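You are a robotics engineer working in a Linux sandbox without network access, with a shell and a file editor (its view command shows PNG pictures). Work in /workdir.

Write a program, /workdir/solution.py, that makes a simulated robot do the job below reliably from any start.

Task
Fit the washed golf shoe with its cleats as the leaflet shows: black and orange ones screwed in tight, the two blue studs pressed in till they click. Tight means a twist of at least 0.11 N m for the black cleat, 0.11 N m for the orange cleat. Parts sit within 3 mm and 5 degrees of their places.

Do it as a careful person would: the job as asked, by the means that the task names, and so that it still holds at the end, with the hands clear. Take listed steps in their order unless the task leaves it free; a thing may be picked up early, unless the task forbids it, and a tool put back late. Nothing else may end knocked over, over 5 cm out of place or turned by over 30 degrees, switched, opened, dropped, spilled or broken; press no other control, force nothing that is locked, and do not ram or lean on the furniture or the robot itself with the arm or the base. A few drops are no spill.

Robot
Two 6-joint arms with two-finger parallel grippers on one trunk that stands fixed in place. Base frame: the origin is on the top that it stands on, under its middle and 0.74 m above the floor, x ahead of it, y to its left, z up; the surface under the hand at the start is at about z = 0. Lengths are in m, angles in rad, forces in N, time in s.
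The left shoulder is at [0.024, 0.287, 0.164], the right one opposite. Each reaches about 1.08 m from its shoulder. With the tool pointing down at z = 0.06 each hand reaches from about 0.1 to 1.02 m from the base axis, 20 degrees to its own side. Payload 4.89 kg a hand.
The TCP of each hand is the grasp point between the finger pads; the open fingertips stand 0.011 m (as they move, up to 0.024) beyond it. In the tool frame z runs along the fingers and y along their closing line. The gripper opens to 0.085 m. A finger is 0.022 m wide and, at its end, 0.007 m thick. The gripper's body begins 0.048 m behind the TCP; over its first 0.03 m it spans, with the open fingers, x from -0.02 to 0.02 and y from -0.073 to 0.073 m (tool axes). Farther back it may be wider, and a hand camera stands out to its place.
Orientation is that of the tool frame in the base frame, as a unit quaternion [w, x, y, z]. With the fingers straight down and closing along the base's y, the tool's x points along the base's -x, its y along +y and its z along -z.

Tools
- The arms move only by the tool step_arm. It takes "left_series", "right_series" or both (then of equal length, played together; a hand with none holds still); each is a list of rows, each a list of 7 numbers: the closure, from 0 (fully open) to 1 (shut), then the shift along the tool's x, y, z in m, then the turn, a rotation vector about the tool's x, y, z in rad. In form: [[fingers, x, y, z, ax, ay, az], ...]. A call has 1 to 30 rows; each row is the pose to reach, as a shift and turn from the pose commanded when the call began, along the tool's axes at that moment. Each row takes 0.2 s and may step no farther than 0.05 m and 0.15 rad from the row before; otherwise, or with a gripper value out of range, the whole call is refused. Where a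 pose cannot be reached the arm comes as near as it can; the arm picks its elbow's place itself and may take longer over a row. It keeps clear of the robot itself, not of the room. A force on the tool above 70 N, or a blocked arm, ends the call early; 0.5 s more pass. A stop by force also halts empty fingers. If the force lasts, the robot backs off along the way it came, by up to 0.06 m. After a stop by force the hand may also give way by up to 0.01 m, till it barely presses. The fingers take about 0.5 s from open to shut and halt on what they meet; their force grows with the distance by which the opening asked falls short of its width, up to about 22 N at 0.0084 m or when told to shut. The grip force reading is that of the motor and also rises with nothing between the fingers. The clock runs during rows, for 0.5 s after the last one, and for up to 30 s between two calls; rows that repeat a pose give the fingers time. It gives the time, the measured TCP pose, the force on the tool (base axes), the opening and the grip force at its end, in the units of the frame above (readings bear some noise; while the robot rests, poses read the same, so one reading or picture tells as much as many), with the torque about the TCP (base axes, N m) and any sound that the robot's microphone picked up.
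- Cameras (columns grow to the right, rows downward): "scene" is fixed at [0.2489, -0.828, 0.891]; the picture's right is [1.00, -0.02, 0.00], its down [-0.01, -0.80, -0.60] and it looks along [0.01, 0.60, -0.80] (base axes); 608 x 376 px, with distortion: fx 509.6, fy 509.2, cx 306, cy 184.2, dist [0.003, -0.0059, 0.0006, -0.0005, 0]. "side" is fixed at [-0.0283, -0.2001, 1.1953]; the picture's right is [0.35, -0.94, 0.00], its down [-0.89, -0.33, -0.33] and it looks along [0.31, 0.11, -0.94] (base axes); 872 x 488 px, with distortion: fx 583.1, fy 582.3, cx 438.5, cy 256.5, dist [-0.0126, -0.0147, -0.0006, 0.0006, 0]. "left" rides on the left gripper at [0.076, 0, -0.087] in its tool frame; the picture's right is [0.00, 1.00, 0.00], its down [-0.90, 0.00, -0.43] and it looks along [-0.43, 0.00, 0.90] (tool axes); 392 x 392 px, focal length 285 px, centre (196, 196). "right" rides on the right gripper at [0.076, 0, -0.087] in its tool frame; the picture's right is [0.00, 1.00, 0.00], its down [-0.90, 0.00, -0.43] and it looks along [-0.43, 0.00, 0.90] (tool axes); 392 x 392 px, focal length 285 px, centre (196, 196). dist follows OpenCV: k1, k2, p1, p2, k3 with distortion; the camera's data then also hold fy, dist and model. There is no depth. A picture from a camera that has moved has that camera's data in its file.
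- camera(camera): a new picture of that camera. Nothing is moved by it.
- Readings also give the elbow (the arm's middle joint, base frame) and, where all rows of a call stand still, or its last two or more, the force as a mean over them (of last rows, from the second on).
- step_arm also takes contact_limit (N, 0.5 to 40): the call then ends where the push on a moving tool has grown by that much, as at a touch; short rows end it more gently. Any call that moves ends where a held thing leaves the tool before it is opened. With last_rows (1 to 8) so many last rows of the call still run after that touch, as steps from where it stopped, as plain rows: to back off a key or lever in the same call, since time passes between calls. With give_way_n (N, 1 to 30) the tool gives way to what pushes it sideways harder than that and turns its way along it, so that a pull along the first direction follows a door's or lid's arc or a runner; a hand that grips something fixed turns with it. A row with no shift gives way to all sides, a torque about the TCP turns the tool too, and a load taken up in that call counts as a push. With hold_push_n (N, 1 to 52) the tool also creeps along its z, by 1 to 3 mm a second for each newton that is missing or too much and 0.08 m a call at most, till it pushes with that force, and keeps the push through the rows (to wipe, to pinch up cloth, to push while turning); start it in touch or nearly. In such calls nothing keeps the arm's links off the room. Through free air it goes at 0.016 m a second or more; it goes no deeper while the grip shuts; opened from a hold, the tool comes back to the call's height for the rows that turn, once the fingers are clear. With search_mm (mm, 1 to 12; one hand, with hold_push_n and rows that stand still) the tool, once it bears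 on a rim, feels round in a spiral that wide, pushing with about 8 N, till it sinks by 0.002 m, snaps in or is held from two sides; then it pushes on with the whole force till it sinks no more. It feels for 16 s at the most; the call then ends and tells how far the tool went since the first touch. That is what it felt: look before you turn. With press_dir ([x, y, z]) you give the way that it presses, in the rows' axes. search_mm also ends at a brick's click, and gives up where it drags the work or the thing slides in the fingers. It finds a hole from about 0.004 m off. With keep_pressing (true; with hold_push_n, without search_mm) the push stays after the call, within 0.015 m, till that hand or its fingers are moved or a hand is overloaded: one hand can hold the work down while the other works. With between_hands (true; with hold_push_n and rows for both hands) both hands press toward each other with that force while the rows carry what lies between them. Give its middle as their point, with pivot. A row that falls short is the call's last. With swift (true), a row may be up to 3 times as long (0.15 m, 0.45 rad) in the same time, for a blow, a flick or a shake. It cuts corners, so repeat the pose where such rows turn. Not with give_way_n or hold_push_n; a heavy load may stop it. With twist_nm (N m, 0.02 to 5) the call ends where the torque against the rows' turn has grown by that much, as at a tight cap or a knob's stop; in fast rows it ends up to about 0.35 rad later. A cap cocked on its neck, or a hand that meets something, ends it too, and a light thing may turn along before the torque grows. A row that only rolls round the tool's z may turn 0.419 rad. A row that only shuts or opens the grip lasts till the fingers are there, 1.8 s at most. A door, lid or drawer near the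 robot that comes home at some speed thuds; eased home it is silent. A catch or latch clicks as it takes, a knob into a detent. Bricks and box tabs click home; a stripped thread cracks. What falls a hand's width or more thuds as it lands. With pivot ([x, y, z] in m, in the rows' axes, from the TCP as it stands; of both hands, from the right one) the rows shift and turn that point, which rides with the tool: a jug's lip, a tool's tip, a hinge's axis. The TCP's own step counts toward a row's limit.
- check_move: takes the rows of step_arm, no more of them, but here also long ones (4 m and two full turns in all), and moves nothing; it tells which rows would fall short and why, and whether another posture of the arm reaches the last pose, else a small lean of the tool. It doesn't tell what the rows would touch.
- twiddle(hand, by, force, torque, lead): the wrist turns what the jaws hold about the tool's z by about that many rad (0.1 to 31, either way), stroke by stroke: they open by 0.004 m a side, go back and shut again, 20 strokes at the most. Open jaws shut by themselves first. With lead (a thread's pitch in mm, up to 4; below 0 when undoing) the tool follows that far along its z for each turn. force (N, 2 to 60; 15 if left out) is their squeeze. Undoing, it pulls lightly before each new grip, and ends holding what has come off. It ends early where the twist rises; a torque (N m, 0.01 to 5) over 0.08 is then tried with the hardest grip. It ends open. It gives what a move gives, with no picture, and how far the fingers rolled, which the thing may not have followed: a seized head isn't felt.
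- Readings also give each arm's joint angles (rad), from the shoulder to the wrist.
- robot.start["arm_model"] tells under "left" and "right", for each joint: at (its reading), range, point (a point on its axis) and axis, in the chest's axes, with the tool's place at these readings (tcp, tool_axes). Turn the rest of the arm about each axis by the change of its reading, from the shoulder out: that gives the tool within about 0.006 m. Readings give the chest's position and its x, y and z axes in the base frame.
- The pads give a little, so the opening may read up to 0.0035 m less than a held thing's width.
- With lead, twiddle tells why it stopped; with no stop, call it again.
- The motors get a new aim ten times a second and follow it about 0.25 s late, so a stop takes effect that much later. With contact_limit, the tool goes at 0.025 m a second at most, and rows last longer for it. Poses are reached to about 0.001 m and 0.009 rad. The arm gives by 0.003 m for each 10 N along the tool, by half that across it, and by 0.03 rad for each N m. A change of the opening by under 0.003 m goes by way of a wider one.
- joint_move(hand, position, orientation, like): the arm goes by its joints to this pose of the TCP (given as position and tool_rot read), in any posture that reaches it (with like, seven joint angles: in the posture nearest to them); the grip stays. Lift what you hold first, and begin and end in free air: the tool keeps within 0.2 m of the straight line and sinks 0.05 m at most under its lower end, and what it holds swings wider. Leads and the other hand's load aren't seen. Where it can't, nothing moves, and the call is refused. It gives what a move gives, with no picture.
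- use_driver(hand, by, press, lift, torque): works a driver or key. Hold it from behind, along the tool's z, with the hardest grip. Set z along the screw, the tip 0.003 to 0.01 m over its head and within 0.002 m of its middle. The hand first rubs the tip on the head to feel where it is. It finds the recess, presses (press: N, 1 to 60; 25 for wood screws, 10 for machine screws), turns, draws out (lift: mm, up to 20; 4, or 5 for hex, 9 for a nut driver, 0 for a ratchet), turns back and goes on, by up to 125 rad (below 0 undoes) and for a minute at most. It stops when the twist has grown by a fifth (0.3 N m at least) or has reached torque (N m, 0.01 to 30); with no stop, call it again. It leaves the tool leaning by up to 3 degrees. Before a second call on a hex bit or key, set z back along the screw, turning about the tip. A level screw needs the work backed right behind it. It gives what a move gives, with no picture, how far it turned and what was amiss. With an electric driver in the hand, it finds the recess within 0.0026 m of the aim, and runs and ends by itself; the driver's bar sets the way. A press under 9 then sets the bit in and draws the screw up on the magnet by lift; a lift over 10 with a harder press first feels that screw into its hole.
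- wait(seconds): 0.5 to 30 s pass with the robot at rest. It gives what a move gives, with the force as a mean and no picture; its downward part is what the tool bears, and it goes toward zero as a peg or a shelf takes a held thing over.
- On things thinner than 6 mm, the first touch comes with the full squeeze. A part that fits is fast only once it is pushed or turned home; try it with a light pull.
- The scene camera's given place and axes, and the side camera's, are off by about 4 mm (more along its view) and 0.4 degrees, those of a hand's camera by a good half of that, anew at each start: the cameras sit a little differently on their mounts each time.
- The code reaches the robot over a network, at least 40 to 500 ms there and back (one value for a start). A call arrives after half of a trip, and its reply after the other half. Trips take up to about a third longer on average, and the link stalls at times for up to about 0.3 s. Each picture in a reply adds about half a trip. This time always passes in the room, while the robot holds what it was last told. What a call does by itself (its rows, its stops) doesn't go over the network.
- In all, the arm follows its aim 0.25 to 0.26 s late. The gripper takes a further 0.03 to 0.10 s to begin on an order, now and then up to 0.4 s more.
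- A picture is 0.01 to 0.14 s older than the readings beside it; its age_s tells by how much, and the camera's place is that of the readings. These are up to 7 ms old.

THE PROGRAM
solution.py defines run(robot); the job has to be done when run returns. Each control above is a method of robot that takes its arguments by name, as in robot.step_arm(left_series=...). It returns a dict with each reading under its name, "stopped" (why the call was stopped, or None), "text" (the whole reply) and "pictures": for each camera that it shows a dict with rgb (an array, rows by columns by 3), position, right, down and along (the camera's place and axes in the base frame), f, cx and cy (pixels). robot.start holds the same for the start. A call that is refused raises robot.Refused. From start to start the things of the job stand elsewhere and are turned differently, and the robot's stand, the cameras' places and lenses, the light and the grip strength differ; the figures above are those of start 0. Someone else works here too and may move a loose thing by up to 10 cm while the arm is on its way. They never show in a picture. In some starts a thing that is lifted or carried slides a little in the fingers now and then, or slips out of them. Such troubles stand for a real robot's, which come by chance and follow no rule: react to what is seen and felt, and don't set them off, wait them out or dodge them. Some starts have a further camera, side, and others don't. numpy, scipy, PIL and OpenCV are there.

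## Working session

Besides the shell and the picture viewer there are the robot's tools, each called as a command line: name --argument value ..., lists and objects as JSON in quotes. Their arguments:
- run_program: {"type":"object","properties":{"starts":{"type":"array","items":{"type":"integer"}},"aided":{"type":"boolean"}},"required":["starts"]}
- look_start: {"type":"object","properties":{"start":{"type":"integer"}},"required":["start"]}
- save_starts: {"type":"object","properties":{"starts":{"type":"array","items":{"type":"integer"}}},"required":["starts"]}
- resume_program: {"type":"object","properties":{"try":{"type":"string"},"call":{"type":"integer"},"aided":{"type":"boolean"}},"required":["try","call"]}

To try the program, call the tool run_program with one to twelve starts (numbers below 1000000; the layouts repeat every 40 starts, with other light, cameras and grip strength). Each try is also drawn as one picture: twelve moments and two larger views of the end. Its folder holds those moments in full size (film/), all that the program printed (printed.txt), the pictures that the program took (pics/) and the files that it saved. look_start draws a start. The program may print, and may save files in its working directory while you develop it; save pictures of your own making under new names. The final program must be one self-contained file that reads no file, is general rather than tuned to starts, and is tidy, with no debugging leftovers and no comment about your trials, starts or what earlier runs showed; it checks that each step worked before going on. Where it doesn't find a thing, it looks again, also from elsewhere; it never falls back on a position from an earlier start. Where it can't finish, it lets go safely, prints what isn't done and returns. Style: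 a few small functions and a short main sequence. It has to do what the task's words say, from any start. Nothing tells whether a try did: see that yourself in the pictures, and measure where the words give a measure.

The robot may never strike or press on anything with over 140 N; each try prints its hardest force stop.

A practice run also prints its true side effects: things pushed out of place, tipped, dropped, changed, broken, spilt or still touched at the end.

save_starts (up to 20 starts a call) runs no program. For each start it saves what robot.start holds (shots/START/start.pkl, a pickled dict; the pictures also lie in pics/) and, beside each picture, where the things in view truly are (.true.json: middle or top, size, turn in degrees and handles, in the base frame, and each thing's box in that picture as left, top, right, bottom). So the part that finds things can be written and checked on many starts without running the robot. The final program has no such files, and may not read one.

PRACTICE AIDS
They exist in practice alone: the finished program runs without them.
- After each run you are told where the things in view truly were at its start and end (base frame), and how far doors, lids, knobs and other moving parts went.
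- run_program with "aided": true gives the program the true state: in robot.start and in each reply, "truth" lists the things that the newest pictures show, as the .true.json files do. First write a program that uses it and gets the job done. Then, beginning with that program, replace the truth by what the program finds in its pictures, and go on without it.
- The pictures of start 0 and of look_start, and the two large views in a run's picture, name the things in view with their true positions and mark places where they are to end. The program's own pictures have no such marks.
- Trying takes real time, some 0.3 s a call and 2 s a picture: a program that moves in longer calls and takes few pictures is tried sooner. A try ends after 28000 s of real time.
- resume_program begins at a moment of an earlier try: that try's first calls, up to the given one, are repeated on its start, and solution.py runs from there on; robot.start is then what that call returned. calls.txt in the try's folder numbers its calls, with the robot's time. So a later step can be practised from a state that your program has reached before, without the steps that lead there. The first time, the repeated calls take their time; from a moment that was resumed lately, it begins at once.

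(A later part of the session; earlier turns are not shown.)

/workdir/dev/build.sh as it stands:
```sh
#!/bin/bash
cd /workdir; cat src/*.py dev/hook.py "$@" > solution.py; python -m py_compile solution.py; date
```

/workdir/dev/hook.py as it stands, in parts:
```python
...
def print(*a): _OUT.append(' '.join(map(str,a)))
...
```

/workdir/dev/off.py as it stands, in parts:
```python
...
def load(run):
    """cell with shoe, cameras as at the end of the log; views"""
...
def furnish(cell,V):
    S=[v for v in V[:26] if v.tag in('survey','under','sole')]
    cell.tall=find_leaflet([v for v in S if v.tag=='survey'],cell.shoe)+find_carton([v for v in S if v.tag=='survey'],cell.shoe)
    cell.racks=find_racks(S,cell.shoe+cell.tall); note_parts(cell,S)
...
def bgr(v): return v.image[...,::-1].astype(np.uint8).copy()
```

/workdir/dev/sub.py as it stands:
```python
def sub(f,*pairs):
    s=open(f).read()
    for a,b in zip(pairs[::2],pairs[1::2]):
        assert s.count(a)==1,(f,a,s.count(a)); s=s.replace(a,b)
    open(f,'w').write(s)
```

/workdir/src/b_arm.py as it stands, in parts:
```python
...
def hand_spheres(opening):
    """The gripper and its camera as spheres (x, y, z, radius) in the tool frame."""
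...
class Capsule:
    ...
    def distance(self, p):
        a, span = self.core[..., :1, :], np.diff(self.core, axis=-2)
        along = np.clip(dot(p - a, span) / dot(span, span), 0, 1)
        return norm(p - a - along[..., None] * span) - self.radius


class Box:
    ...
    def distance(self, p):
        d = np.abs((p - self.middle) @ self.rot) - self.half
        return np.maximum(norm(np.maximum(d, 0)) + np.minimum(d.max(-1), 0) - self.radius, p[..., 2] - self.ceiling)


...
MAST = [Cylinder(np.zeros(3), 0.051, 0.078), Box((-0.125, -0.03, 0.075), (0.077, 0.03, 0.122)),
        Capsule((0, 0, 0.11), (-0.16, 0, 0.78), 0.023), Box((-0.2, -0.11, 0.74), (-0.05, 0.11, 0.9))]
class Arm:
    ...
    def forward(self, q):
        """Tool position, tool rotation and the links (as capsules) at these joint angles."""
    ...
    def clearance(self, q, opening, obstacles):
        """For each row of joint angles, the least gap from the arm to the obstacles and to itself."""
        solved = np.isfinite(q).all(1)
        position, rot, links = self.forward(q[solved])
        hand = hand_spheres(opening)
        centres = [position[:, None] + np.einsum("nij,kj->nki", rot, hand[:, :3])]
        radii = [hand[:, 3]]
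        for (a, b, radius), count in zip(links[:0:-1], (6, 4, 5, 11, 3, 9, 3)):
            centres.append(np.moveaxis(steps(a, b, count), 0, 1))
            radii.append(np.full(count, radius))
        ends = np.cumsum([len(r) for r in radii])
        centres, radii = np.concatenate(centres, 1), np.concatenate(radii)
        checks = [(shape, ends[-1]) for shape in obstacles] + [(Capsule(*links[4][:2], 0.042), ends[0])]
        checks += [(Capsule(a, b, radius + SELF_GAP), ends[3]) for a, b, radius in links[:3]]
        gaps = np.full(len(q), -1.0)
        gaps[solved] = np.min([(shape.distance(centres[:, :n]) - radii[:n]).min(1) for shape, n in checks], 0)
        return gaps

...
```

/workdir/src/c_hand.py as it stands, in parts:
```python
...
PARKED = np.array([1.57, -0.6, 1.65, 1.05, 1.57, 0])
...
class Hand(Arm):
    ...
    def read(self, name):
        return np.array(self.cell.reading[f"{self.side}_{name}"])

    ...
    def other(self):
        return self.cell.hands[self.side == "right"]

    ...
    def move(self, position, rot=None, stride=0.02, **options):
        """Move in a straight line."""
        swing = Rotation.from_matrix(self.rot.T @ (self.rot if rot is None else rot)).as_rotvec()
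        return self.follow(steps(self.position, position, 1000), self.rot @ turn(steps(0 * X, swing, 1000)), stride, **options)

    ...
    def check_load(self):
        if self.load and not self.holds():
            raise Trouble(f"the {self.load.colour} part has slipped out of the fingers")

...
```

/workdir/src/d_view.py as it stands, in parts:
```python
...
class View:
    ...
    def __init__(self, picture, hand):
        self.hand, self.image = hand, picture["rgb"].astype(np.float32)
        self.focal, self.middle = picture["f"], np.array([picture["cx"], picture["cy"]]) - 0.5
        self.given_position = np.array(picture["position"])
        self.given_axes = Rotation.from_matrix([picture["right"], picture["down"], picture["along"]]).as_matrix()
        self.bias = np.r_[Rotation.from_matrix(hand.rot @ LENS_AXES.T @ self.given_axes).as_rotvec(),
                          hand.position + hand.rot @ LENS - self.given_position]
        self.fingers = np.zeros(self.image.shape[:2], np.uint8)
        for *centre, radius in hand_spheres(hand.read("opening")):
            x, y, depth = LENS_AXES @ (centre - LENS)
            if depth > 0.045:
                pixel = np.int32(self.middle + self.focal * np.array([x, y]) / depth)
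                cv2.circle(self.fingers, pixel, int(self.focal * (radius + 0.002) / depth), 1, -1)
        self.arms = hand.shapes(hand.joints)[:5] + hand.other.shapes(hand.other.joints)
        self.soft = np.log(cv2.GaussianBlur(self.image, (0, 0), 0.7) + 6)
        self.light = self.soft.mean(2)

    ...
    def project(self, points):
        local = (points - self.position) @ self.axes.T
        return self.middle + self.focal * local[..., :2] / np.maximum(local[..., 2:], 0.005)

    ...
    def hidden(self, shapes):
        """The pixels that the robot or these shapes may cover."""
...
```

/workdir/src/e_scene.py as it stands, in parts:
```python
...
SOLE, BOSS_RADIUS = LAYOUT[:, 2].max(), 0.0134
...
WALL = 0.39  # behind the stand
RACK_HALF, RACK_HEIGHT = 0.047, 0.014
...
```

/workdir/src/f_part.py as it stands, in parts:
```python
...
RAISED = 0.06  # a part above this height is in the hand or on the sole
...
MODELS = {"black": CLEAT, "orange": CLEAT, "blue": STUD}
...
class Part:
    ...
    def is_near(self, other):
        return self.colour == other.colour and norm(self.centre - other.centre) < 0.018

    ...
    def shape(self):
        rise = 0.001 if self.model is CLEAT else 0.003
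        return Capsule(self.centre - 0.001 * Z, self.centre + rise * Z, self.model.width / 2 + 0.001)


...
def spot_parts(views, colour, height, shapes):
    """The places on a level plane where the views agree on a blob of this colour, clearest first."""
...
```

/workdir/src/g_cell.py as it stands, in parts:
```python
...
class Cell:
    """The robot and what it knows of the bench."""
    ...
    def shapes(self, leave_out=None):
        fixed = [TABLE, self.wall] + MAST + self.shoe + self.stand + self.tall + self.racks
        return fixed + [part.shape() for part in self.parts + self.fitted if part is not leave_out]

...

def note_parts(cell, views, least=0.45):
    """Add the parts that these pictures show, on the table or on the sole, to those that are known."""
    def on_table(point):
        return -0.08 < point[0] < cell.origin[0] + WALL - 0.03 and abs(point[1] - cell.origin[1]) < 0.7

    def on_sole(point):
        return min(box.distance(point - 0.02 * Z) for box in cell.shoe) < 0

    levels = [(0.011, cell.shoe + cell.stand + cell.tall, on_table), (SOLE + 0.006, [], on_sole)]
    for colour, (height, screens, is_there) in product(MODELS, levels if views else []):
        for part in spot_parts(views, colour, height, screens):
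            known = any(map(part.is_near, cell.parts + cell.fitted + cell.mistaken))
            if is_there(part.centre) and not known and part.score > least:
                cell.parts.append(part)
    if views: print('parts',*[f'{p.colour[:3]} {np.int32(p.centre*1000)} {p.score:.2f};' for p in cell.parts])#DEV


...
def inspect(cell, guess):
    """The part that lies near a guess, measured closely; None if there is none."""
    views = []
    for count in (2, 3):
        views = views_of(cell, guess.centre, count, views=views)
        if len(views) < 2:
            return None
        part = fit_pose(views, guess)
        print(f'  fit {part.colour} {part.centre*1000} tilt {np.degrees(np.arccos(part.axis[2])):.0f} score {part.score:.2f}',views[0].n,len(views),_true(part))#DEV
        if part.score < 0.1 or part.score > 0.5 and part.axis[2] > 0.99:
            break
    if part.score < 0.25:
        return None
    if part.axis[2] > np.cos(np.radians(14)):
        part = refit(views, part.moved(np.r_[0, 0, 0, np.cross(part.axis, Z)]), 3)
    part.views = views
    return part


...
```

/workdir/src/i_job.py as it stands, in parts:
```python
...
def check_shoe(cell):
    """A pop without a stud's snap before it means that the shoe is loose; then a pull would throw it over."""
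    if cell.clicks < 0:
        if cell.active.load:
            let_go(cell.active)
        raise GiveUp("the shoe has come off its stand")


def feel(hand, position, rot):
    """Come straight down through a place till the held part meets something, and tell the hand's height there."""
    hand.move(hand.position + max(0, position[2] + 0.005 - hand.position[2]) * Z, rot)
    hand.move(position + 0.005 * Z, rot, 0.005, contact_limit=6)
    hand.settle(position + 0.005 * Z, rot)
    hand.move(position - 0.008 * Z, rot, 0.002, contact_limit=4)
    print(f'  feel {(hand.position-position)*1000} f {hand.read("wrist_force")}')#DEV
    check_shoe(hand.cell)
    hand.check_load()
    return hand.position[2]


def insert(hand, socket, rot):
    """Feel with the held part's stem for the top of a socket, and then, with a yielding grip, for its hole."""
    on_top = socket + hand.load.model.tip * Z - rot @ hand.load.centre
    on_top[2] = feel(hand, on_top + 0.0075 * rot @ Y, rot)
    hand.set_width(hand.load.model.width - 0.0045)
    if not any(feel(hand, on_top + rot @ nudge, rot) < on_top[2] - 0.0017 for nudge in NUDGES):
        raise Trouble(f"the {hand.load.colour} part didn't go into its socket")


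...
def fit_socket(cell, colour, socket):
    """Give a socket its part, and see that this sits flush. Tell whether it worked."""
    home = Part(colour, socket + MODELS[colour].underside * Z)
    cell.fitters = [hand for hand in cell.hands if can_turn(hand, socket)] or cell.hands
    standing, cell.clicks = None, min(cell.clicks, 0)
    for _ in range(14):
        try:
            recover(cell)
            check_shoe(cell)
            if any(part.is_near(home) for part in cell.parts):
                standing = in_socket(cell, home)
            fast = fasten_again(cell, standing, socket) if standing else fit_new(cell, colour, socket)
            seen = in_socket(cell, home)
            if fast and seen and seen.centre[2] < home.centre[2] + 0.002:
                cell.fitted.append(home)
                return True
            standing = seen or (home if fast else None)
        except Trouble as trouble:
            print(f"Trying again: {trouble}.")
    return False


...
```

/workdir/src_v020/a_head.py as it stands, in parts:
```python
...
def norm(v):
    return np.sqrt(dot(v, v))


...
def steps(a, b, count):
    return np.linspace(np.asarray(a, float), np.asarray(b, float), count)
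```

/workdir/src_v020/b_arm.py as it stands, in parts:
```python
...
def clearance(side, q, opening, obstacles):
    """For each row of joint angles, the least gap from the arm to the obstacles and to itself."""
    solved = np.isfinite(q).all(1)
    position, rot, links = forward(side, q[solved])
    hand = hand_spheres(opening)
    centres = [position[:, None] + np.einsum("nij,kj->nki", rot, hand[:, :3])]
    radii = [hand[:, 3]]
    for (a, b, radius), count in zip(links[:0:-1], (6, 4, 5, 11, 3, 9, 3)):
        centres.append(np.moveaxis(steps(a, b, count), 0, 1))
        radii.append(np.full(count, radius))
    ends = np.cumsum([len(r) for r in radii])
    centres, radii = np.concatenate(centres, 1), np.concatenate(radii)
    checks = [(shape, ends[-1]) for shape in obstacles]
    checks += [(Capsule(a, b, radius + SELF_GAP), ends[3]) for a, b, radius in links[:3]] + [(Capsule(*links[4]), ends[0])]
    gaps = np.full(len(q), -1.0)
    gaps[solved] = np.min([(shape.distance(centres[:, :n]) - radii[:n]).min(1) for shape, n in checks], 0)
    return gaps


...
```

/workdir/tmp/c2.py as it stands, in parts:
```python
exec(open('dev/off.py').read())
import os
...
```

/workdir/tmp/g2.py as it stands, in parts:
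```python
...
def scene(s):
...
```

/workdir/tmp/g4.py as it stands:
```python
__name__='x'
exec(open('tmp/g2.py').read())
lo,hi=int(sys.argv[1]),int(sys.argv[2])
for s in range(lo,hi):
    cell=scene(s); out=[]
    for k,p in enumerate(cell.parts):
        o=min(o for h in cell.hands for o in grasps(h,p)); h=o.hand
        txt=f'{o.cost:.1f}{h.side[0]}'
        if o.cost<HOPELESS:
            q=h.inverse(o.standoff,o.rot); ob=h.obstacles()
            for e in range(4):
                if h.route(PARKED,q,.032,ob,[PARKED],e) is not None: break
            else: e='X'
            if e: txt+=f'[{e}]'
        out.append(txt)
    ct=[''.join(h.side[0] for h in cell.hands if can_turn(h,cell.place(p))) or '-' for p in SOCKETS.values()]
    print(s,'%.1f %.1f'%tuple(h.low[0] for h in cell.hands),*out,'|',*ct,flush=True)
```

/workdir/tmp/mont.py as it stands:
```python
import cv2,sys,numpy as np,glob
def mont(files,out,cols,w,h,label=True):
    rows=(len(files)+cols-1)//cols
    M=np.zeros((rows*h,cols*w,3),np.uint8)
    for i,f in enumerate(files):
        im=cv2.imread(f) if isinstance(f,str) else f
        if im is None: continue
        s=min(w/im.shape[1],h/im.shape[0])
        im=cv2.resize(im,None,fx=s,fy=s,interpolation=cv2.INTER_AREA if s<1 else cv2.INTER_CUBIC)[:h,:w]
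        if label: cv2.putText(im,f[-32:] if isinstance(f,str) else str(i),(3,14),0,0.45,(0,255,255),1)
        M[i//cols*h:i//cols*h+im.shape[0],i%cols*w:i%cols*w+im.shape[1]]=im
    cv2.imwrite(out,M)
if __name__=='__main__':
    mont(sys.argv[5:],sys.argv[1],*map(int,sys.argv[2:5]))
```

```bash
cd /workdir && grep -v "shows\|settled\|gripped\|^parts" runs/029_start104/out.txt | cut -c1-200 | sed -n '103,190p'; grep "^parts" runs/029_start104/out.txt | sed -n '3p;25,26p' | cut -c1-700
```

```text
rack 0.82847184 [ 0.2 -0.2  0. ] 0.0
  fit black [172.5 148.  153.4] tilt 126 score -0.89 173 2 
  fit black [218.1 290.6  24.6] tilt 150 score 0.34 178 2 
  fit black [215.3 288.4  23.8] tilt 165 score 0.47 178 3 
  close_in left cost 10.4 at [202.5 276.8  38.2] z [ 75.2  58.  -31.5] t=1865.8
  close_in left cost 11.3 at [357.  237.   26.6] z [  8.3 -47.2 -87.8] t=1895.9
  put down [ 0.1 -1.1 -0.2] tilt 68
  fit black [355.2 219.   11.7] tilt 92 score 0.63 183 2 
  fit black [355.2 219.1  11.7] tilt 92 score 0.58 183 3 
  close_in right cost 5.9 at [348.1 227.2  30.5] z [ 46.2 -48.8 -74.1] t=1950.7
  close_in right cost 7.0 at [ 284.3 -415.2   25.7] z [-49.1  17.9 -85.3] t=1977.6
  put down [0.4 0.2 0.4] tilt 18
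  fit black [531.2   2.4   0.7] tilt 55 score -48.11 188 2 
  fit black [ 279.2 -235.8    3.8] tilt 52 score -3.93 190 2 
  fit black [482.9 276.1  -2. ] tilt 109 score -85.87 192 2 
  fit black [ 267.2 -408.5   10.4] tilt 30 score 0.59 194 2 
  fit black [ 267.  -408.8   10. ] tilt 30 score 0.63 194 3 
  close_in right cost 5.9 at [ 271.9 -410.4   31.4] z [-32.3  10.4 -94. ] t=2090.2
  close_in right cost 1.7 at [ 281.6 -419.7   25.6] z [-58.6  49.2 -64.4] t=2106.3
  put down [-0.5 -0.8  0.6] tilt 0
  fit black [ 161.1 -203.9   14.1] tilt 105 score 0.14 199 2 
  fit black [ 158.3 -203.    15.3] tilt 80 score 0.04 199 3 
  fit black [ 234.  -222.8   24.8] tilt 69 score 0.11 202 2 
  fit black [ 228.7 -222.4   19.4] tilt 106 score 0.09 202 3 
  fit black [180.1  -1.2 163.4] tilt 130 score 0.37 205 2 
  fit black [180.1  -1.6 163. ] tilt 130 score 0.38 205 3 
  fit black [218.1 -36.5 185.7] tilt 149 score 0.23 208 2 
  fit black [219.  -37.  182.6] tilt 130 score 0.03 208 3 
  fit black [520.  449.7  -0.1] tilt 71 score -66.68 211 2 
  fit black [ 355.  -647.2    0.2] tilt 54 score -58.03 213 2 
  fit black [206.   78.1 156.9] tilt 128 score -0.33 215 2 
  fit black [ 269.6 -410.7   10.6] tilt 1 score 0.63 217 2 
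  close_in left cost 2.9 at [ 269.6 -410.7   33.1] z [   0.    0. -100.] t=2348.5
  close_in left cost 1.2 at [233.1 -52.  189.5] z [   0.    0. -100.] t=2368.7
  feel [0.5 0.1 0.4] f [0.1 0.7 0. ]
  feel [-0.1 -0.2 -2.7] f [-0.2  0.6  0.9]
   [689|2468.7] twid fingers rolled: 18.483 strokes: 9 stopped: the twist at the wrist rose to the torque asked for
  screwed [233.1 -51.8 184. ] 0.0351
  fit black [232.9 -51.8 161.9] tilt 2 score 0.64 222 2 
== orange [183.6  88.  157.7] t=2481.7
  fit orange [ 274.  -102.6   10.3] tilt 0 score 0.65 224 2 
  close_in left cost 4.9 at [ 283.4 -106.5   29.4] z [-59.1  25.2 -76.6] t=2508.9
  close_in left cost 1.4 at [367.2 214.   29. ] z [-49.4  41.5 -76.4] t=2533.3
  put down [ 0.  -1.   0.1] tilt 0
   effort 3 5
  fit orange [148.9  44.   10.2] tilt 1 score 0.57 228 2 
   effort 2 9
  close_in left cost 8.1 at [141.6  47.3  31.2] z [ 43.7 -16.6 -88.4] t=2636.9
  close_in left cost 1.4 at [356.2 333.3  32.1] z [ 22.9  39.6 -88.9] t=2663.2
  put down [0.  0.1 0.3] tilt 0
  fit orange [360.2 219.1  10.3] tilt 1 score 0.67 232 2 
  close_in right cost 1.8 at [360.2 219.1  32.8] z [  -0.    0. -100.] t=2710.1
  close_in right cost 1.0 at [183.6  88.  190.2] z [   0.    0. -100.] t=2732.5
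  feel [-0.3 -0.6  0.4] f [0.2 0.2 1.1]
  feel [ 0.   0.  -2.6] f [0.2 0.1 1.3]
   [766|2811.3] twid fingers rolled: 18.5 strokes: 7
  screwed [183.8  88.1 185.1] 0.0354
   [767|2830.4] twid fingers rolled: 0.209 strokes: 2 stopped: the twist at the wrist rose to the torque asked for
  screwed [183.6  88.  185.5] 0.0354
  fit orange [183.7  88.1 163.1] tilt 3 score 0.60 237 2 
== orange [232.6  88.  157.7] t=2843.3
  fit orange [359.7 341.2  10. ] tilt 1 score 0.69 239 2 
  close_in left cost 1.8 at [359.8 341.2  32.5] z [  -0.   -0. -100.] t=2876.0
  close_in left cost 1.1 at [232.6  88.  190.2] z [   0.    0. -100.] t=2898.5
  feel [0.2 0.3 0.3] f [ 0.6  0.9 -0.5]
  feel [-0.1 -0.1 -2.2] f [-1.   1.   1.1]
   [805|2988.8] twid fingers rolled: 18.169 strokes: 8 stopped: the twist at the wrist rose to the torque asked for
  screwed [232.2  87.6 182.7] 0.0352
  fit orange [232.6  88.  162.6] tilt 2 score 0.65 244 2 
== blue [208.  132.  157.7] t=3001.7
  fit blue [ 220.7 -126.8    8.9] tilt 1 score 0.61 246 2 
  close_in right cost 5.2 at [ 231.5 -133.3   26.6] z [-66.   39.  -64.3] t=3037.1
  close_in right cost 1.5 at [ 279.8 -418.2   26.6] z [-58.7  49.3 -64.3] t=3053.3
  put down [-0.8 -0.4  0. ] tilt 0
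  fit blue [289.6  88.6   8.5] tilt 8 score 0.55 250 2 
  close_in right cost 5.1 at [298.1  91.7  28.3] z [-53.2 -21.4 -81.9] t=3091.7
  close_in right cost 1.6 at [451.5 -11.3  28.9] z [-10.  -56.8 -81.7] t=3110.4
  put down [ 0.8 -0.2 -0.1] tilt 0
  fit blue [ 269.6 -410.3    8.5] tilt 7 score 0.60 254 2 
  close_in left cost 2.1 at [ 269.5 -410.5   31.1] z [   0.    0. -100.] t=3169.2
   [869|3189.4] step stopped in row 8 (left hand): the held thing left the tool; the commanded pose is now the measured one
   the left arm was held up on its way
Trying again: the blue part has slipped out of the fingers.
  fit blue [ 312.7 -302.9    8.6] tilt 177 score 0.63 261 2 
  fit blue [ 312.6 -302.7    8.7] tilt 179 score 0.67 261 3 
  close_in right cost 10.3 at [ 316.9 -318.5   24.8] z [-24.6  87.9 -40.8] t=3259.6
  close_in right cost 13.6 at [ 277.  -397.9   26.1] z [-17.1 -29.7 -93.9] t=3284.0
  put down [-0.1 -0.   0.4] tilt 93
parts ora [ 274 -101   11] 1.06; ora [148  44  11] 1.02; blu [290  88  11] 1.04; blu [ 220 -125   11] 1.04; bla [ 284 -439   11] 0.80; bla [554  54  11] 0.76; bla [356 -59  11] 0.54; bla [ 110 -487   11] 0.49; bla [420 168  11] 0.68; bla [ 374 -379   11] 0.52; bla [238  28 163] 0.82;
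parts ora [ 274 -101   11] 1.06; ora [148  44  11] 1.02; blu [290  88  11] 1.04; blu [ 220 -125   11] 1.04; bla [214 296  11] 0.65; bla [-77 452  11] 0.44; bla [ 392 -555   11] 0.39; bla [ 374 -613   11] 0.35; bla [170 134 163] 0.91; blu [ 234 -113  163] 0.71; bla [214  68 163] 0.74; bla [478 274  11] 0.77; bla [ 148 -177   11] 0.76; bla [218 -35 163] 0.75;
parts ora [ 274 -101   11] 1.06; ora [148  44  11] 1.02; blu [290  88  11] 1.04; blu [ 220 -125   11] 1.04; bla [214 296  11] 0.65; bla [-77 452  11] 0.44; bla [ 392 -555   11] 0.39; bla [ 374 -613   11] 0.35; bla [170 134 163] 0.91; blu [ 234 -113  163] 0.71; bla [214  68 163] 0.74; bla [478 274  11] 0.77; bla [ 148 -177   11] 0.76; bla [218 -35 163] 0.75; bla [232 296  11] 0.95;
```

```bash
cd /workdir && cat > tmp/fb.py <<'E'
exec(open('dev/off.py').read())
cell,V=load('runs/029_start104')
ims=[]
for ns,pts in (((31,32,33),[(284,-439),(554,54)]),((52,53,54),[(356,-59),(110,-487),(420,168),(374,-379)])):
  for n in ns:
    v=V[n]; im=bgr(v); hid=v.hidden(cell.shoe+cell.stand); im[hid]=im[hid]*.7+np.array([60,0,0])
    for p in pts:
        u=v.project(np.r_[p,11]/1000); cv2.circle(im,tuple(np.int32(u)),14,(0,0,255),1)
    cv2.putText(im,f'{n} {v.tag}',(5,15),0,.5,(0,255,255)); ims.append(im)
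cv2.imwrite('tmp/fb.png',np.vstack([np.hstack(ims[:3]),np.hstack(ims[3:])]))
E
timeout 500 python tmp/fb.py
```

```text
(no output)
```

View /workdir/tmp/fb.png

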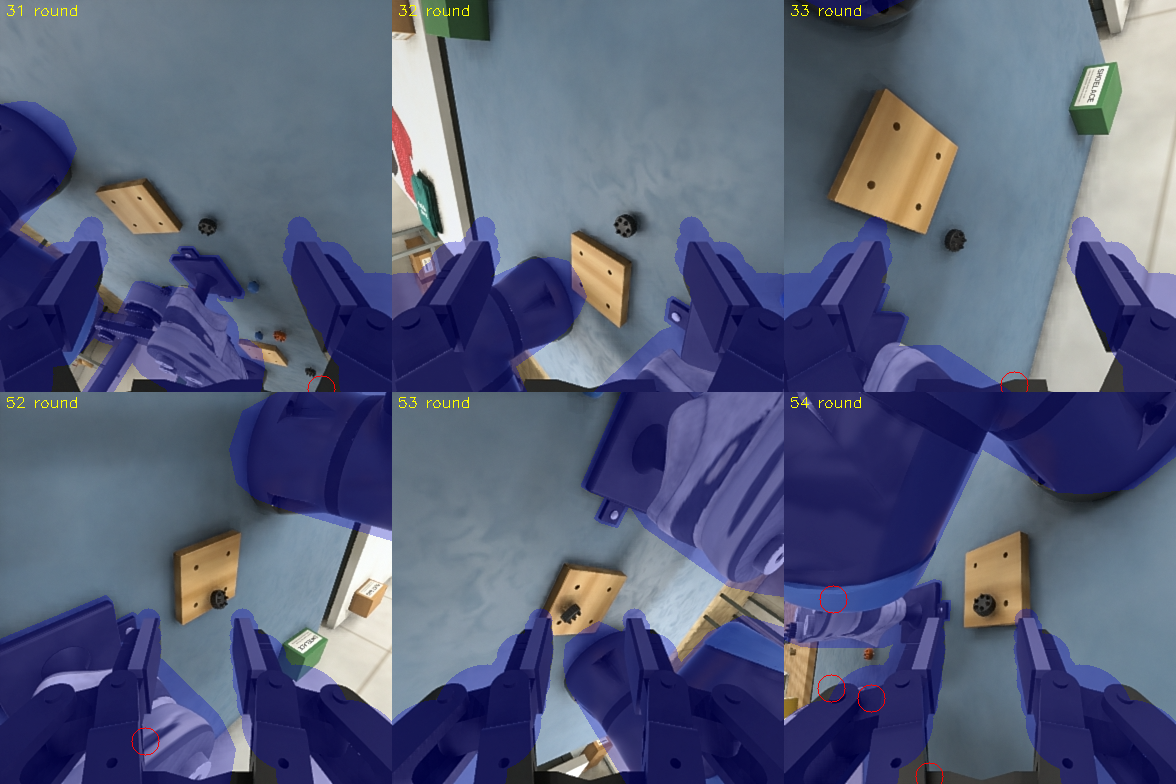

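```bash
cd /workdir && python - <<'E'
exec(open('dev/sub.py').read())
sub('src/d_view.py','''        self.fingers = np.zeros(self.image.shape[:2], np.uint8)
''','''        self.fingers = np.zeros(self.image.shape[:2], np.uint8)
        self.fingers[-22:] = 1  # the gripper's body
''')
s=open('src/g_cell.py').read()
sub('src/g_cell.py',s[s.index('def note_parts'):s.index('    if views: print')],
'''def note_parts(cell, views, least=0.45):
    """Add the parts that these pictures show, on the table or on something, to those that are known."""
    table = Box((-0.08, cell.origin[1] - 0.7, -1), (cell.origin[0] + WALL - 0.03, cell.origin[1] + 0.7, 0))
    levels = [(0.011, [table]), (RACK_HEIGHT + 0.01, cell.racks + cell.stand), (SOLE + 0.006, cell.shoe)]
    for colour, (height, supports) in product(MODELS, levels if views else []):
        screens = [] if height > RAISED else cell.shoe + cell.tall + (cell.stand if colour == "black" else [])
        for part in spot_parts(views, colour, height, screens):
            borne = any(support.distance(part.centre - 0.02 * Z) < 0 for support in supports)
            if borne and part.score > least and not any(map(part.is_near, cell.parts + cell.fitted + cell.mistaken)):
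                cell.parts.append(part)
''',
'''    if part.score < 0.25:
        return None
''','''    may_be_print = any(shape.distance(part.centre) < 0.02 for shape in cell.tall)
    if part.score < (0.45 if may_be_print else 0.25):
        return None
''')
sub('src/f_part.py','norm(self.centre - other.centre) < 0.018','norm((self.centre - other.centre) * [1, 1, 0.3]) < 0.018')
sub('src/i_job.py','''    hand.move(position - 0.008 * Z, rot, 0.002, contact_limit=4)
''','''    for stride in (0.002, 0.001):  # the first stop may be only the jolt of the stem finding its hole
        hand.move(position - 0.008 * Z, rot, stride, contact_limit=4)
        print(f'   push {(hand.position-position)[2]*1000:.1f}')#DEV
        check_shoe(hand.cell)
''','''#DEV
    check_shoe(hand.cell)
    hand.check_load()''','''#DEV
    hand.check_load()''','range(14)','range(20)','on_top[2] - 0.0017','on_top[2] - 0.0015')
E
cat > tmp/fb2.py <<'E'
exec(open('dev/off.py').read())
cell,V=load('runs/029_start104'); furnish(cell,V)
for ns in ((31,32,33),(52,53,54)):
    cell.parts=[]; note_parts(cell,[V[n] for n in ns],.2)
E
timeout 500 python tmp/fb2.py | cut -c1-400
cat > dev/e7.py <<'E'
def run(robot):
    cell=Cell(robot); h=cell.hands[1]
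    print(np.round(h.joints*1000),np.round(h.other.joints*1000))
E
dev/exp.sh dev/e7.py
```

```text
leaflet 0.7831223 [ 0.386 -0.37   0.   ] 10.999999999999998
carton 0.49377337 [0.506 0.544 0.   ]
rack 0.8502512 [0.19  0.284 0.   ] 0.0
rack 0.8273809 [ 0.188 -0.244  0.   ] 0.0
parts bla [72 42 11] 0.98; bla [ 286 -301   11] 0.97; bla [ 68 244  11] 0.95; bla [298 300  11] 0.89; ora [ 274 -101   11] 1.06; ora [150  44  11] 1.04; blu [290  88  11] 1.04; blu [ 220 -125   11] 1.04;
parts bla [282 242  11] 0.98; bla [356 -59  11] 0.54; bla [292 -73  11] 0.29; bla [126 396  11] 0.28; ora [ 274 -103   11] 0.90; blu [290  90  11] 0.89; blu [ 222 -123   11] 0.84;
parts bla [ 374 -379   11] 0.52; bla [234 306  11] 0.45; bla [132 412  11] 0.35; bla [212 270  11] 0.29; bla [200 300  11] 0.24; bla [274 -69  11] 0.23; bla [216 290  24] 0.90; bla [238  28 163] 0.82; bla [256 128 163] 0.24; ora [ 274 -101   11] 0.90; blu [286  96  11] 0.26;
```

resume_program --try "runs/029_start91" --call 98

```text
start 91: the program ran to its end; ended at 331 s after 0 calls; force stops 0; side effects: golf black3 is still touched; picture: runs/030_start91/film.png
truly, at the start (base frame, m): black cleat middle [0.082, 0.191, 0.01], turned -144.0 degrees; black cleat middle [0.452, 0.07, 0.01], turned -156.0 degrees; black cleat middle [0.334, 0.014, 0.01], turned 32.0 degrees; black cleat middle [0.23, -0.241, 0.01], turned -160.0 degrees; orange cleat middle [0.459, -0.009, 0.01], turned 74.0 degrees; orange cleat middle [0.144, -0.175, 0.01], turned -83.0 degrees; blue push-in stud middle [0.069, 0.137, 0.009], turned 40.0 degrees; blue push-in stud middle [0.217, -0.312, 0.009], turned 164.0 degrees; golf shoe middle [0.258, -0.131, 0.105], turned -90.0 degrees; shoelace carton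 middle [0.568, 0.44, 0.03], turned -97.0 degrees
truly, at the end (base frame, m): black cleat middle [0.082, 0.191, 0.01], turned -144.0 degrees; black cleat middle [0.23, -0.152, 0.162], turned 177.0 degrees; black cleat middle [0.334, 0.014, 0.01], turned 32.0 degrees; black cleat middle [0.218, -0.284, 0.232], turned -171.0 degrees; orange cleat middle [0.459, -0.009, 0.01], turned 74.0 degrees; orange cleat middle [0.144, -0.175, 0.01], turned -83.0 degrees; blue push-in stud middle [0.069, 0.137, 0.009], turned 40.0 degrees; blue push-in stud middle [0.217, -0.312, 0.009], turned 164.0 degrees; golf shoe middle [0.258, -0.131, 0.105], turned -90.0 degrees; stud rack middle [0.238, -0.395, 0.007], turned -90.0 degrees; leaflet middle [0.493, -0.536, 0.133], turned -77.0 degrees
[ 1499.   639.  1445.  2318.  2749. -2019.] [1562. -602. 1653. 1052. 1567.   -5.]
```

```bash
cd /workdir && cat > tmp/c4.py <<'E'
__name__='x'
exec(open('tmp/g2.py').read())
cell=scene(11); h=cell.hands[1]; q=np.array([1499,639,1445,2318,2749,-2019])/1000
LN=['base','shoulder','upper','elbow','forearm','w1','w2','w3']
ob=MAST+h.other.shapes(PARKED); names=['foot','bracket','pole','head']+['o-'+n for n in LN]+['o-hand']
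p,r,L=h.forward(q); out=[]
for (a,b,rad),ln in zip(L[1:],LN[1:]):
    for o,n in zip(ob,names): out.append((round(1000*float(o.distance(steps(a,b,30)).min()-rad),1),ln,n))
H=hand_spheres(.023); C=p+H[:,:3]@r.T
for o,n in zip(ob,names): out.append((round(1000*float((o.distance(C)-H[:,3]).min()),1),'hand',n))
print(sorted(out)[:6]); print('self',h.clearance(q[None],.023,[]),p,r[:,2]); print([(n,l[0],l[1]) for n,l in zip(LN,L)][3:])
E
python tmp/c4.py; grep -h "out of reach" runs/0{1[6-9],2}*/out.txt | cut -c1-200 | sed 's/.*(row/(row/' | cut -c1-70 | sed 's/short.*//; s/row [0-9]*//' | sort | uniq -c
```

```text
[(52.6, 'forearm', 'pole'), (57.6, 'w3', 'o-hand'), (62.2, 'hand', 'o-base'), (64.9, 'w2', 'o-hand'), (66.2, 'hand', 'o-shoulder'), (73.1, 'forearm', 'o-hand')]
self [0.03] [ 0.2  -0.29  0.25] [ 0.93 -0.02 -0.37]
[('elbow', array([0.08, 0.17, 0.51]), array([-0.07,  0.16,  0.51])), ('forearm', array([0.07, 0.17, 0.51]), array([ 0.09, -0.16,  0.32])), ('w1', array([ 0.12, -0.17,  0.31]), array([-0.03, -0.18,  0.31])), ('w2', array([-0.03, -0.16,  0.31]), array([-0.02, -0.28,  0.34])), ('w3', array([-0.05, -0.28,  0.35]), array([ 0.09, -0.28,  0.29]))]
      5 (: the arm would meet the robot's body; 
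```

```bash
cd /workdir && python - <<'E'
exec(open('dev/sub.py').read())
sub('src/b_arm.py','Capsule(*links[4][:2], 0.042)','Capsule(*links[4])')
E
export OMP_NUM_THREADS=1; cp tmp/o1.txt tmp/o1a.txt; cp tmp/o2.txt tmp/o2a.txt; (timeout 560 python tmp/g4.py 0 20 > tmp/o1.txt 2>&1 &) ; timeout 560 python tmp/g4.py 20 40 > tmp/o2.txt 2>&1; sleep 8; diff <(cat tmp/o1a.txt tmp/o2a.txt) <(cat tmp/o1.txt tmp/o2.txt) | grep '^[<>]' | cut -c1-110; wc -l tmp/o1.txt tmp/o2.txt
```

```text
< 1 -0.2 -2.9 5.4l[2] 1.2r 1.6r 5.5r 4.7r 5.1r 1.6r | rl rl rl rl rl rl rl rl
> 1 -0.2 -2.9 5.4l[2] 1.2r 1.6r 5.6r 4.7r 5.1r 1.6r | rl rl rl rl rl rl rl rl
< 13 -2.9 -2.9 1.6r 5.0l 5.0r 5.8r 5.3r[2] 1.3r 5.9l 1.3r | rl rl rl rl rl rl rl rl
> 13 -2.9 -2.9 1.6r 5.0l 5.0r 5.8r 5.3r 1.3r 5.9l 1.3r | rl rl rl rl rl rl rl rl
< 24 -2.9 -2.9 1.3l 1.6r 1.5l 5.0r[1] 8.0r[X] 4.9r 5.1r 5.3r | rl rl rl rl rl rl rl rl
> 24 -2.9 -2.9 1.3l 1.6r 1.5l 5.0r[1] 8.6l 4.9r 5.1r 5.3r | rl rl rl rl rl rl rl rl
< 39 -2.9 -2.9 9.2r 1.4l 6.0l 8.7l 1.7r 1.5l 5.7r 1.6l | rl rl rl rl rl rl rl rl
> 39 -2.9 -2.9 9.2r 1.4l 6.0l 8.8l 1.7r 1.5l 5.7r 1.6l | rl rl rl rl rl rl rl rl
  20 tmp/o1.txt
  20 tmp/o2.txt
  40 total
```

```bash
cd /workdir && dev/build.sh; rm -f runs/01*/log.pkl; df -h /workdir | tail -1
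```

```text
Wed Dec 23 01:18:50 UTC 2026
/dev/vda        252G  3.3G   78G   4% /
```

run_program --starts '[133,152,150,159,124,127,135,138]'

```text
start 133: the program ran to its end; ended at 1595 s after 472 calls; force stops 0; side effects: none; picture: runs/031_start133/film.png
truly, at the start (base frame, m): black cleat middle [0.058, 0.231, 0.01], turned -5.0 degrees; black cleat middle [0.106, 0.315, 0.01], turned -22.0 degrees; black cleat middle [0.259, -0.149, 0.01], turned -102.0 degrees; black cleat middle [0.286, -0.07, 0.01], turned 143.0 degrees; orange cleat middle [0.185, 0.038, 0.01], turned 34.0 degrees; orange cleat middle [0.359, -0.376, 0.01], turned 23.0 degrees; blue push-in stud middle [0.198, 0.111, 0.009], turned 19.0 degrees; blue push-in stud middle [0.101, -0.109, 0.009], turned 169.0 degrees; leaflet middle [0.499, -0.237, 0.133], turned -88.0 degrees; golf shoe middle [0.258, 0.019, 0.105], turned -90.0 degrees
truly, at the end (base frame, m): black cleat middle [0.23, -0.002, 0.162], turned -33.0 degrees; black cleat middle [0.283, -0.052, 0.161], turned -7.0 degrees; black cleat middle [0.227, -0.052, 0.161], turned -92.0 degrees; black cleat middle [0.286, -0.002, 0.162], turned -127.0 degrees; orange cleat middle [0.282, 0.088, 0.162], turned 30.0 degrees; orange cleat middle [0.233, 0.088, 0.162], turned 79.0 degrees; blue push-in stud middle [0.253, -0.094, 0.154], turned -5.0 degrees; blue push-in stud middle [0.258, 0.132, 0.161], turned -130.0 degrees
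All cleats and studs are fitted.

start 152: the program ran to its end; ended at 1395 s after 402 calls; force stops 0; side effects: none; picture: runs/031_start152/film.png
truly, at the start (base frame, m): black cleat middle [0.12, 0.155, 0.01], turned 105.0 degrees; black cleat middle [0.39, 0.169, 0.01], turned 61.0 degrees; black cleat middle [0.257, -0.124, 0.01], turned -55.0 degrees; black cleat middle [0.221, -0.034, 0.01], turned 87.0 degrees; orange cleat middle [0.152, 0.058, 0.01], turned -45.0 degrees; orange cleat middle [0.035, -0.302, 0.01], turned 112.0 degrees; blue push-in stud middle [0.364, 0.264, 0.009], turned 140.0 degrees; blue push-in stud middle [0.1, -0.278, 0.009], turned 46.0 degrees; golf shoe middle [0.258, 0.019, 0.105], turned -90.0 degrees; shoelace carton middle [0.568, 0.59, 0.03], turned -97.0 degrees; leaflet middle [0.448, -0.3, 0.133], turned -87.0 degrees
truly, at the end (base frame, m): black cleat middle [0.23, -0.002, 0.162], turned 62.0 degrees; black cleat middle [0.286, -0.002, 0.162], turned 42.0 degrees; black cleat middle [0.227, -0.052, 0.161], turned 22.0 degrees; black cleat middle [0.283, -0.052, 0.161], turned 24.0 degrees; orange cleat middle [0.233, 0.088, 0.162], turned 9.0 degrees; orange cleat middle [0.282, 0.088, 0.162], turned 25.0 degrees; blue push-in stud middle [0.253, -0.094, 0.154], turned 95.0 degrees; blue push-in stud middle [0.258, 0.132, 0.161], turned 77.0 degrees
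All cleats and studs are fitted.

start 150: the program ran to its end; ended at 5353 s after 1647 calls; force stops 0; side effects: golf black1 on the floor; picture: runs/031_start150/film.png
truly, at the start (base frame, m): black cleat middle [0.138, -0.125, 0.01], turned 75.0 degrees; black cleat middle [0.16, 0.129, 0.01], turned -90.0 degrees; black cleat middle [0.35, -0.155, 0.01], turned 143.0 degrees; black cleat middle [0.384, -0.267, 0.01], turned 52.0 degrees; orange cleat middle [0.358, 0.066, 0.011], turned -5.0 degrees; orange cleat middle [0.269, -0.134, 0.01], turned -171.0 degrees; blue push-in stud middle [0.329, 0.28, 0.009], turned 18.0 degrees; blue push-in stud middle [0.264, -0.178, 0.009], turned 168.0 degrees; golf shoe middle [0.308, -0.081, 0.105], turned -90.0 degrees; leaflet middle [0.563, -0.414, 0.133], turned -86.0 degrees; shoelace carton middle [0.618, 0.49, 0.03], turned -97.0 degrees
truly, at the end (base frame, m): black cleat middle [0.28, -0.102, 0.162], turned 88.0 degrees; black cleat middle [-0.863, 0.446, -0.728], turned 143.0 degrees; black cleat middle [0.277, -0.152, 0.161], turned -154.0 degrees; black cleat middle [0.336, -0.102, 0.162], turned 85.0 degrees; orange cleat middle [0.358, 0.066, 0.011], turned -5.0 degrees; orange cleat middle [0.269, -0.134, 0.01], turned -171.0 degrees; blue push-in stud middle [0.329, 0.28, 0.009], turned 18.0 degrees; blue push-in stud middle [0.264, -0.178, 0.009], turned 168.0 degrees
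Trying again: the black part has slipped out of the fingers.
Trying again: the black part has slipped out of the fingers.
Trying again: the black part has slipped out of the fingers.
Trying again: the black part has slipped out of the fingers.
Trying again: the black part didn't go into its socket.
Trying again: the black part didn't go into its socket.
Trying again: the black part has been moved.
Trying again: the black part has been moved.
Trying again: the black part has been moved.
Trying again: the black part has been moved.
Trying again: the black part has been moved.
Trying again: the fingers met something on their way to the black part.
Trying again: the fingers met something on their way to the black part.
Trying again: no hand can get there.
Trying again: the fingers met something on their way to the black part.
Trying again: the black part has been moved.
Trying again: no hand can get there.
Trying again: no hand can get there.
Trying again: the fingers met something on their way to the black part.
Trying again: the black part has been moved.
Trying again: no hand can get there.
Trying again: no hand can get there.
Trying again: no hand can get there.
Trying again: the black part has been moved.
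Trying again: the fingers met something on their way to the black part.
Trying again: the black part has been moved.
Not done: black in front 2, orange in heel 1, orange in heel 2, blue in heel, blue in toe

start 159: the program ran to its end; ended at 2227 s after 579 calls; force stops 0; side effects: none; picture: runs/031_start159/film.png
truly, at the start (base frame, m): black cleat middle [0.27, 0.018, 0.01], turned 105.0 degrees; black cleat middle [0.137, 0.13, 0.01], turned -66.0 degrees; black cleat middle [0.328, 0.031, 0.01], turned 31.0 degrees; black cleat middle [0.223, -0.035, 0.011], turned 75.0 degrees; orange cleat middle [0.265, 0.458, 0.01], turned 78.0 degrees; orange cleat middle [0.118, -0.197, 0.01], turned -144.0 degrees; blue push-in stud middle [0.203, 0.04, 0.009], turned 145.0 degrees; blue push-in stud middle [0.269, -0.268, 0.009], turned -175.0 degrees; golf shoe middle [0.258, 0.069, 0.105], turned -90.0 degrees; leaflet middle [0.486, -0.168, 0.133], turned -84.0 degrees; shoelace carton middle [0.568, 0.64, 0.03], turned -97.0 degrees
truly, at the end (base frame, m): black cleat middle [0.227, -0.002, 0.161], turned 123.0 degrees; black cleat middle [0.23, 0.048, 0.162], turned -72.0 degrees; black cleat middle [0.286, 0.048, 0.162], turned -34.0 degrees; black cleat middle [0.283, -0.002, 0.161], turned -107.0 degrees; orange cleat middle [0.282, 0.138, 0.162], turned 58.0 degrees; orange cleat middle [0.233, 0.138, 0.162], turned -96.0 degrees; blue push-in stud middle [0.253, -0.044, 0.154], turned 164.0 degrees; blue push-in stud middle [0.258, 0.182, 0.161], turned -145.0 degrees
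Trying again: the fingers met something on their way to the black part.
Trying again: the fingers met something on their way to the black part.
Trying again: the fingers met something on their way to the black part.
Trying again: the fingers met something on their way to the black part.
Trying again: the fingers met something on their way to the black part.
All cleats and studs are fitted.

start 124: the program ran to its end; ended at 1453 s after 388 calls; force stops 0; side effects: none; picture: runs/031_start124/film.png
truly, at the start (base frame, m): black cleat middle [0.174, 0.234, 0.01], turned 39.0 degrees; black cleat middle [0.425, 0.306, 0.01], turned 38.0 degrees; black cleat middle [0.206, -0.056, 0.01], turned -32.0 degrees; black cleat middle [0.381, -0.304, 0.01], turned -127.0 degrees; orange cleat middle [0.196, 0.345, 0.01], turned -65.0 degrees; orange cleat middle [0.357, -0.058, 0.01], turned 12.0 degrees; blue push-in stud middle [0.495, 0.38, 0.009], turned -106.0 degrees; blue push-in stud middle [0.293, -0.062, 0.009], turned 10.0 degrees; golf shoe middle [0.308, 0.069, 0.105], turned -90.0 degrees; shoelace carton middle [0.618, 0.64, 0.03], turned -97.0 degrees; cleat rack middle [0.288, 0.335, 0.007], turned -90.0 degrees; stud rack middle [0.288, -0.195, 0.007], turned -90.0 degrees
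truly, at the end (base frame, m): black cleat middle [0.336, 0.048, 0.162], turned -3.0 degrees; black cleat middle [0.28, 0.048, 0.162], turned 6.0 degrees; black cleat middle [0.277, -0.002, 0.161], turned -28.0 degrees; black cleat middle [0.333, -0.002, 0.161], turned -92.0 degrees; orange cleat middle [0.283, 0.138, 0.162], turned -101.0 degrees; orange cleat middle [0.332, 0.138, 0.162], turned 80.0 degrees; blue push-in stud middle [0.308, 0.182, 0.161], turned -121.0 degrees; blue push-in stud middle [0.303, -0.044, 0.154], turned 14.0 degrees
All cleats and studs are fitted.

start 127: the program ran to its end; ended at 1475 s after 466 calls; force stops 0; side effects: none; picture: runs/031_start127/film.png
truly, at the start (base frame, m): black cleat middle [0.23, -0.053, 0.01], turned 145.0 degrees; black cleat middle [0.47, 0.197, 0.01], turned 18.0 degrees; black cleat middle [0.383, 0.026, 0.01], turned -55.0 degrees; black cleat middle [0.137, -0.166, 0.01], turned -95.0 degrees; orange cleat middle [0.163, 0.264, 0.01], turned 104.0 degrees; orange cleat middle [0.274, -0.337, 0.01], turned -35.0 degrees; blue push-in stud middle [0.442, 0.281, 0.009], turned 134.0 degrees; blue push-in stud middle [0.304, -0.106, 0.009], turned 93.0 degrees; golf shoe middle [0.308, 0.019, 0.105], turned -90.0 degrees; cleat rack middle [0.288, 0.285, 0.007], turned -90.0 degrees; stud rack middle [0.288, -0.245, 0.007], turned -90.0 degrees
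truly, at the end (base frame, m): black cleat middle [0.333, -0.052, 0.161], turned 82.0 degrees; black cleat middle [0.336, -0.002, 0.162], turned -2.0 degrees; black cleat middle [0.277, -0.052, 0.161], turned -107.0 degrees; black cleat middle [0.28, -0.002, 0.162], turned -110.0 degrees; orange cleat middle [0.283, 0.088, 0.162], turned 83.0 degrees; orange cleat middle [0.332, 0.088, 0.162], turned 2.0 degrees; blue push-in stud middle [0.308, 0.132, 0.161], turned 132.0 degrees; blue push-in stud middle [0.303, -0.094, 0.154], turned 93.0 degrees
All cleats and studs are fitted.

start 135: the program ran to its end; ended at 1448 s after 371 calls; force stops 0; side effects: none; picture: runs/031_start135/film.png
truly, at the start (base frame, m): black cleat middle [0.068, 0.088, 0.01], turned 140.0 degrees; black cleat middle [0.428, 0.167, 0.01], turned 61.0 degrees; black cleat middle [0.437, -0.057, 0.01], turned -174.0 degrees; black cleat middle [0.376, -0.239, 0.01], turned 100.0 degrees; orange cleat middle [0.202, 0.118, 0.01], turned -97.0 degrees; orange cleat middle [0.089, 0.004, 0.01], turned -114.0 degrees; blue push-in stud middle [0.157, 0.286, 0.009], turned 126.0 degrees; blue push-in stud middle [0.164, -0.254, 0.009], turned -40.0 degrees; golf shoe middle [0.308, 0.019, 0.105], turned -90.0 degrees; leaflet middle [0.552, -0.328, 0.133], turned -91.0 degrees
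truly, at the end (base frame, m): black cleat middle [0.336, -0.002, 0.162], turned -155.0 degrees; black cleat middle [0.28, -0.002, 0.162], turned 41.0 degrees; black cleat middle [0.277, -0.052, 0.161], turned -171.0 degrees; black cleat middle [0.333, -0.052, 0.161], turned 136.0 degrees; orange cleat middle [0.283, 0.088, 0.162], turned -35.0 degrees; orange cleat middle [0.332, 0.088, 0.162], turned -26.0 degrees; blue push-in stud middle [0.308, 0.132, 0.161], turned 105.0 degrees; blue push-in stud middle [0.303, -0.094, 0.154], turned -25.0 degrees
All cleats and studs are fitted.

start 138: the program ran to its end; ended at 1481 s after 416 calls; force stops 0; side effects: none; picture: runs/031_start138/film.png
truly, at the start (base frame, m): black cleat middle [0.206, 0.353, 0.01], turned -63.0 degrees; black cleat middle [0.075, 0.2, 0.01], turned -104.0 degrees; black cleat middle [0.074, 0.027, 0.01], turned 60.0 degrees; black cleat middle [0.222, -0.349, 0.01], turned -41.0 degrees; orange cleat middle [0.104, -0.06, 0.01], turned 128.0 degrees; orange cleat middle [0.368, -0.095, 0.01], turned 66.0 degrees; blue push-in stud middle [0.345, 0.2, 0.009], turned 173.0 degrees; golf shoe middle [0.258, 0.019, 0.105], turned -90.0 degrees; shoelace carton middle [0.568, 0.59, 0.03], turned -97.0 degrees
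truly, at the end (base frame, m): black cleat middle [0.283, -0.052, 0.161], turned -107.0 degrees; black cleat middle [0.23, -0.002, 0.162], turned -129.0 degrees; black cleat middle [0.227, -0.052, 0.161], turned 11.0 degrees; black cleat middle [0.286, -0.002, 0.162], turned 14.0 degrees; orange cleat middle [0.282, 0.088, 0.162], turned 176.0 degrees; orange cleat middle [0.233, 0.088, 0.162], turned 144.0 degrees; blue push-in stud middle [0.258, 0.132, 0.161], turned 143.0 degrees; blue push-in stud middle [0.253, -0.094, 0.154], turned 38.0 degrees
All cleats and studs are fitted.
```

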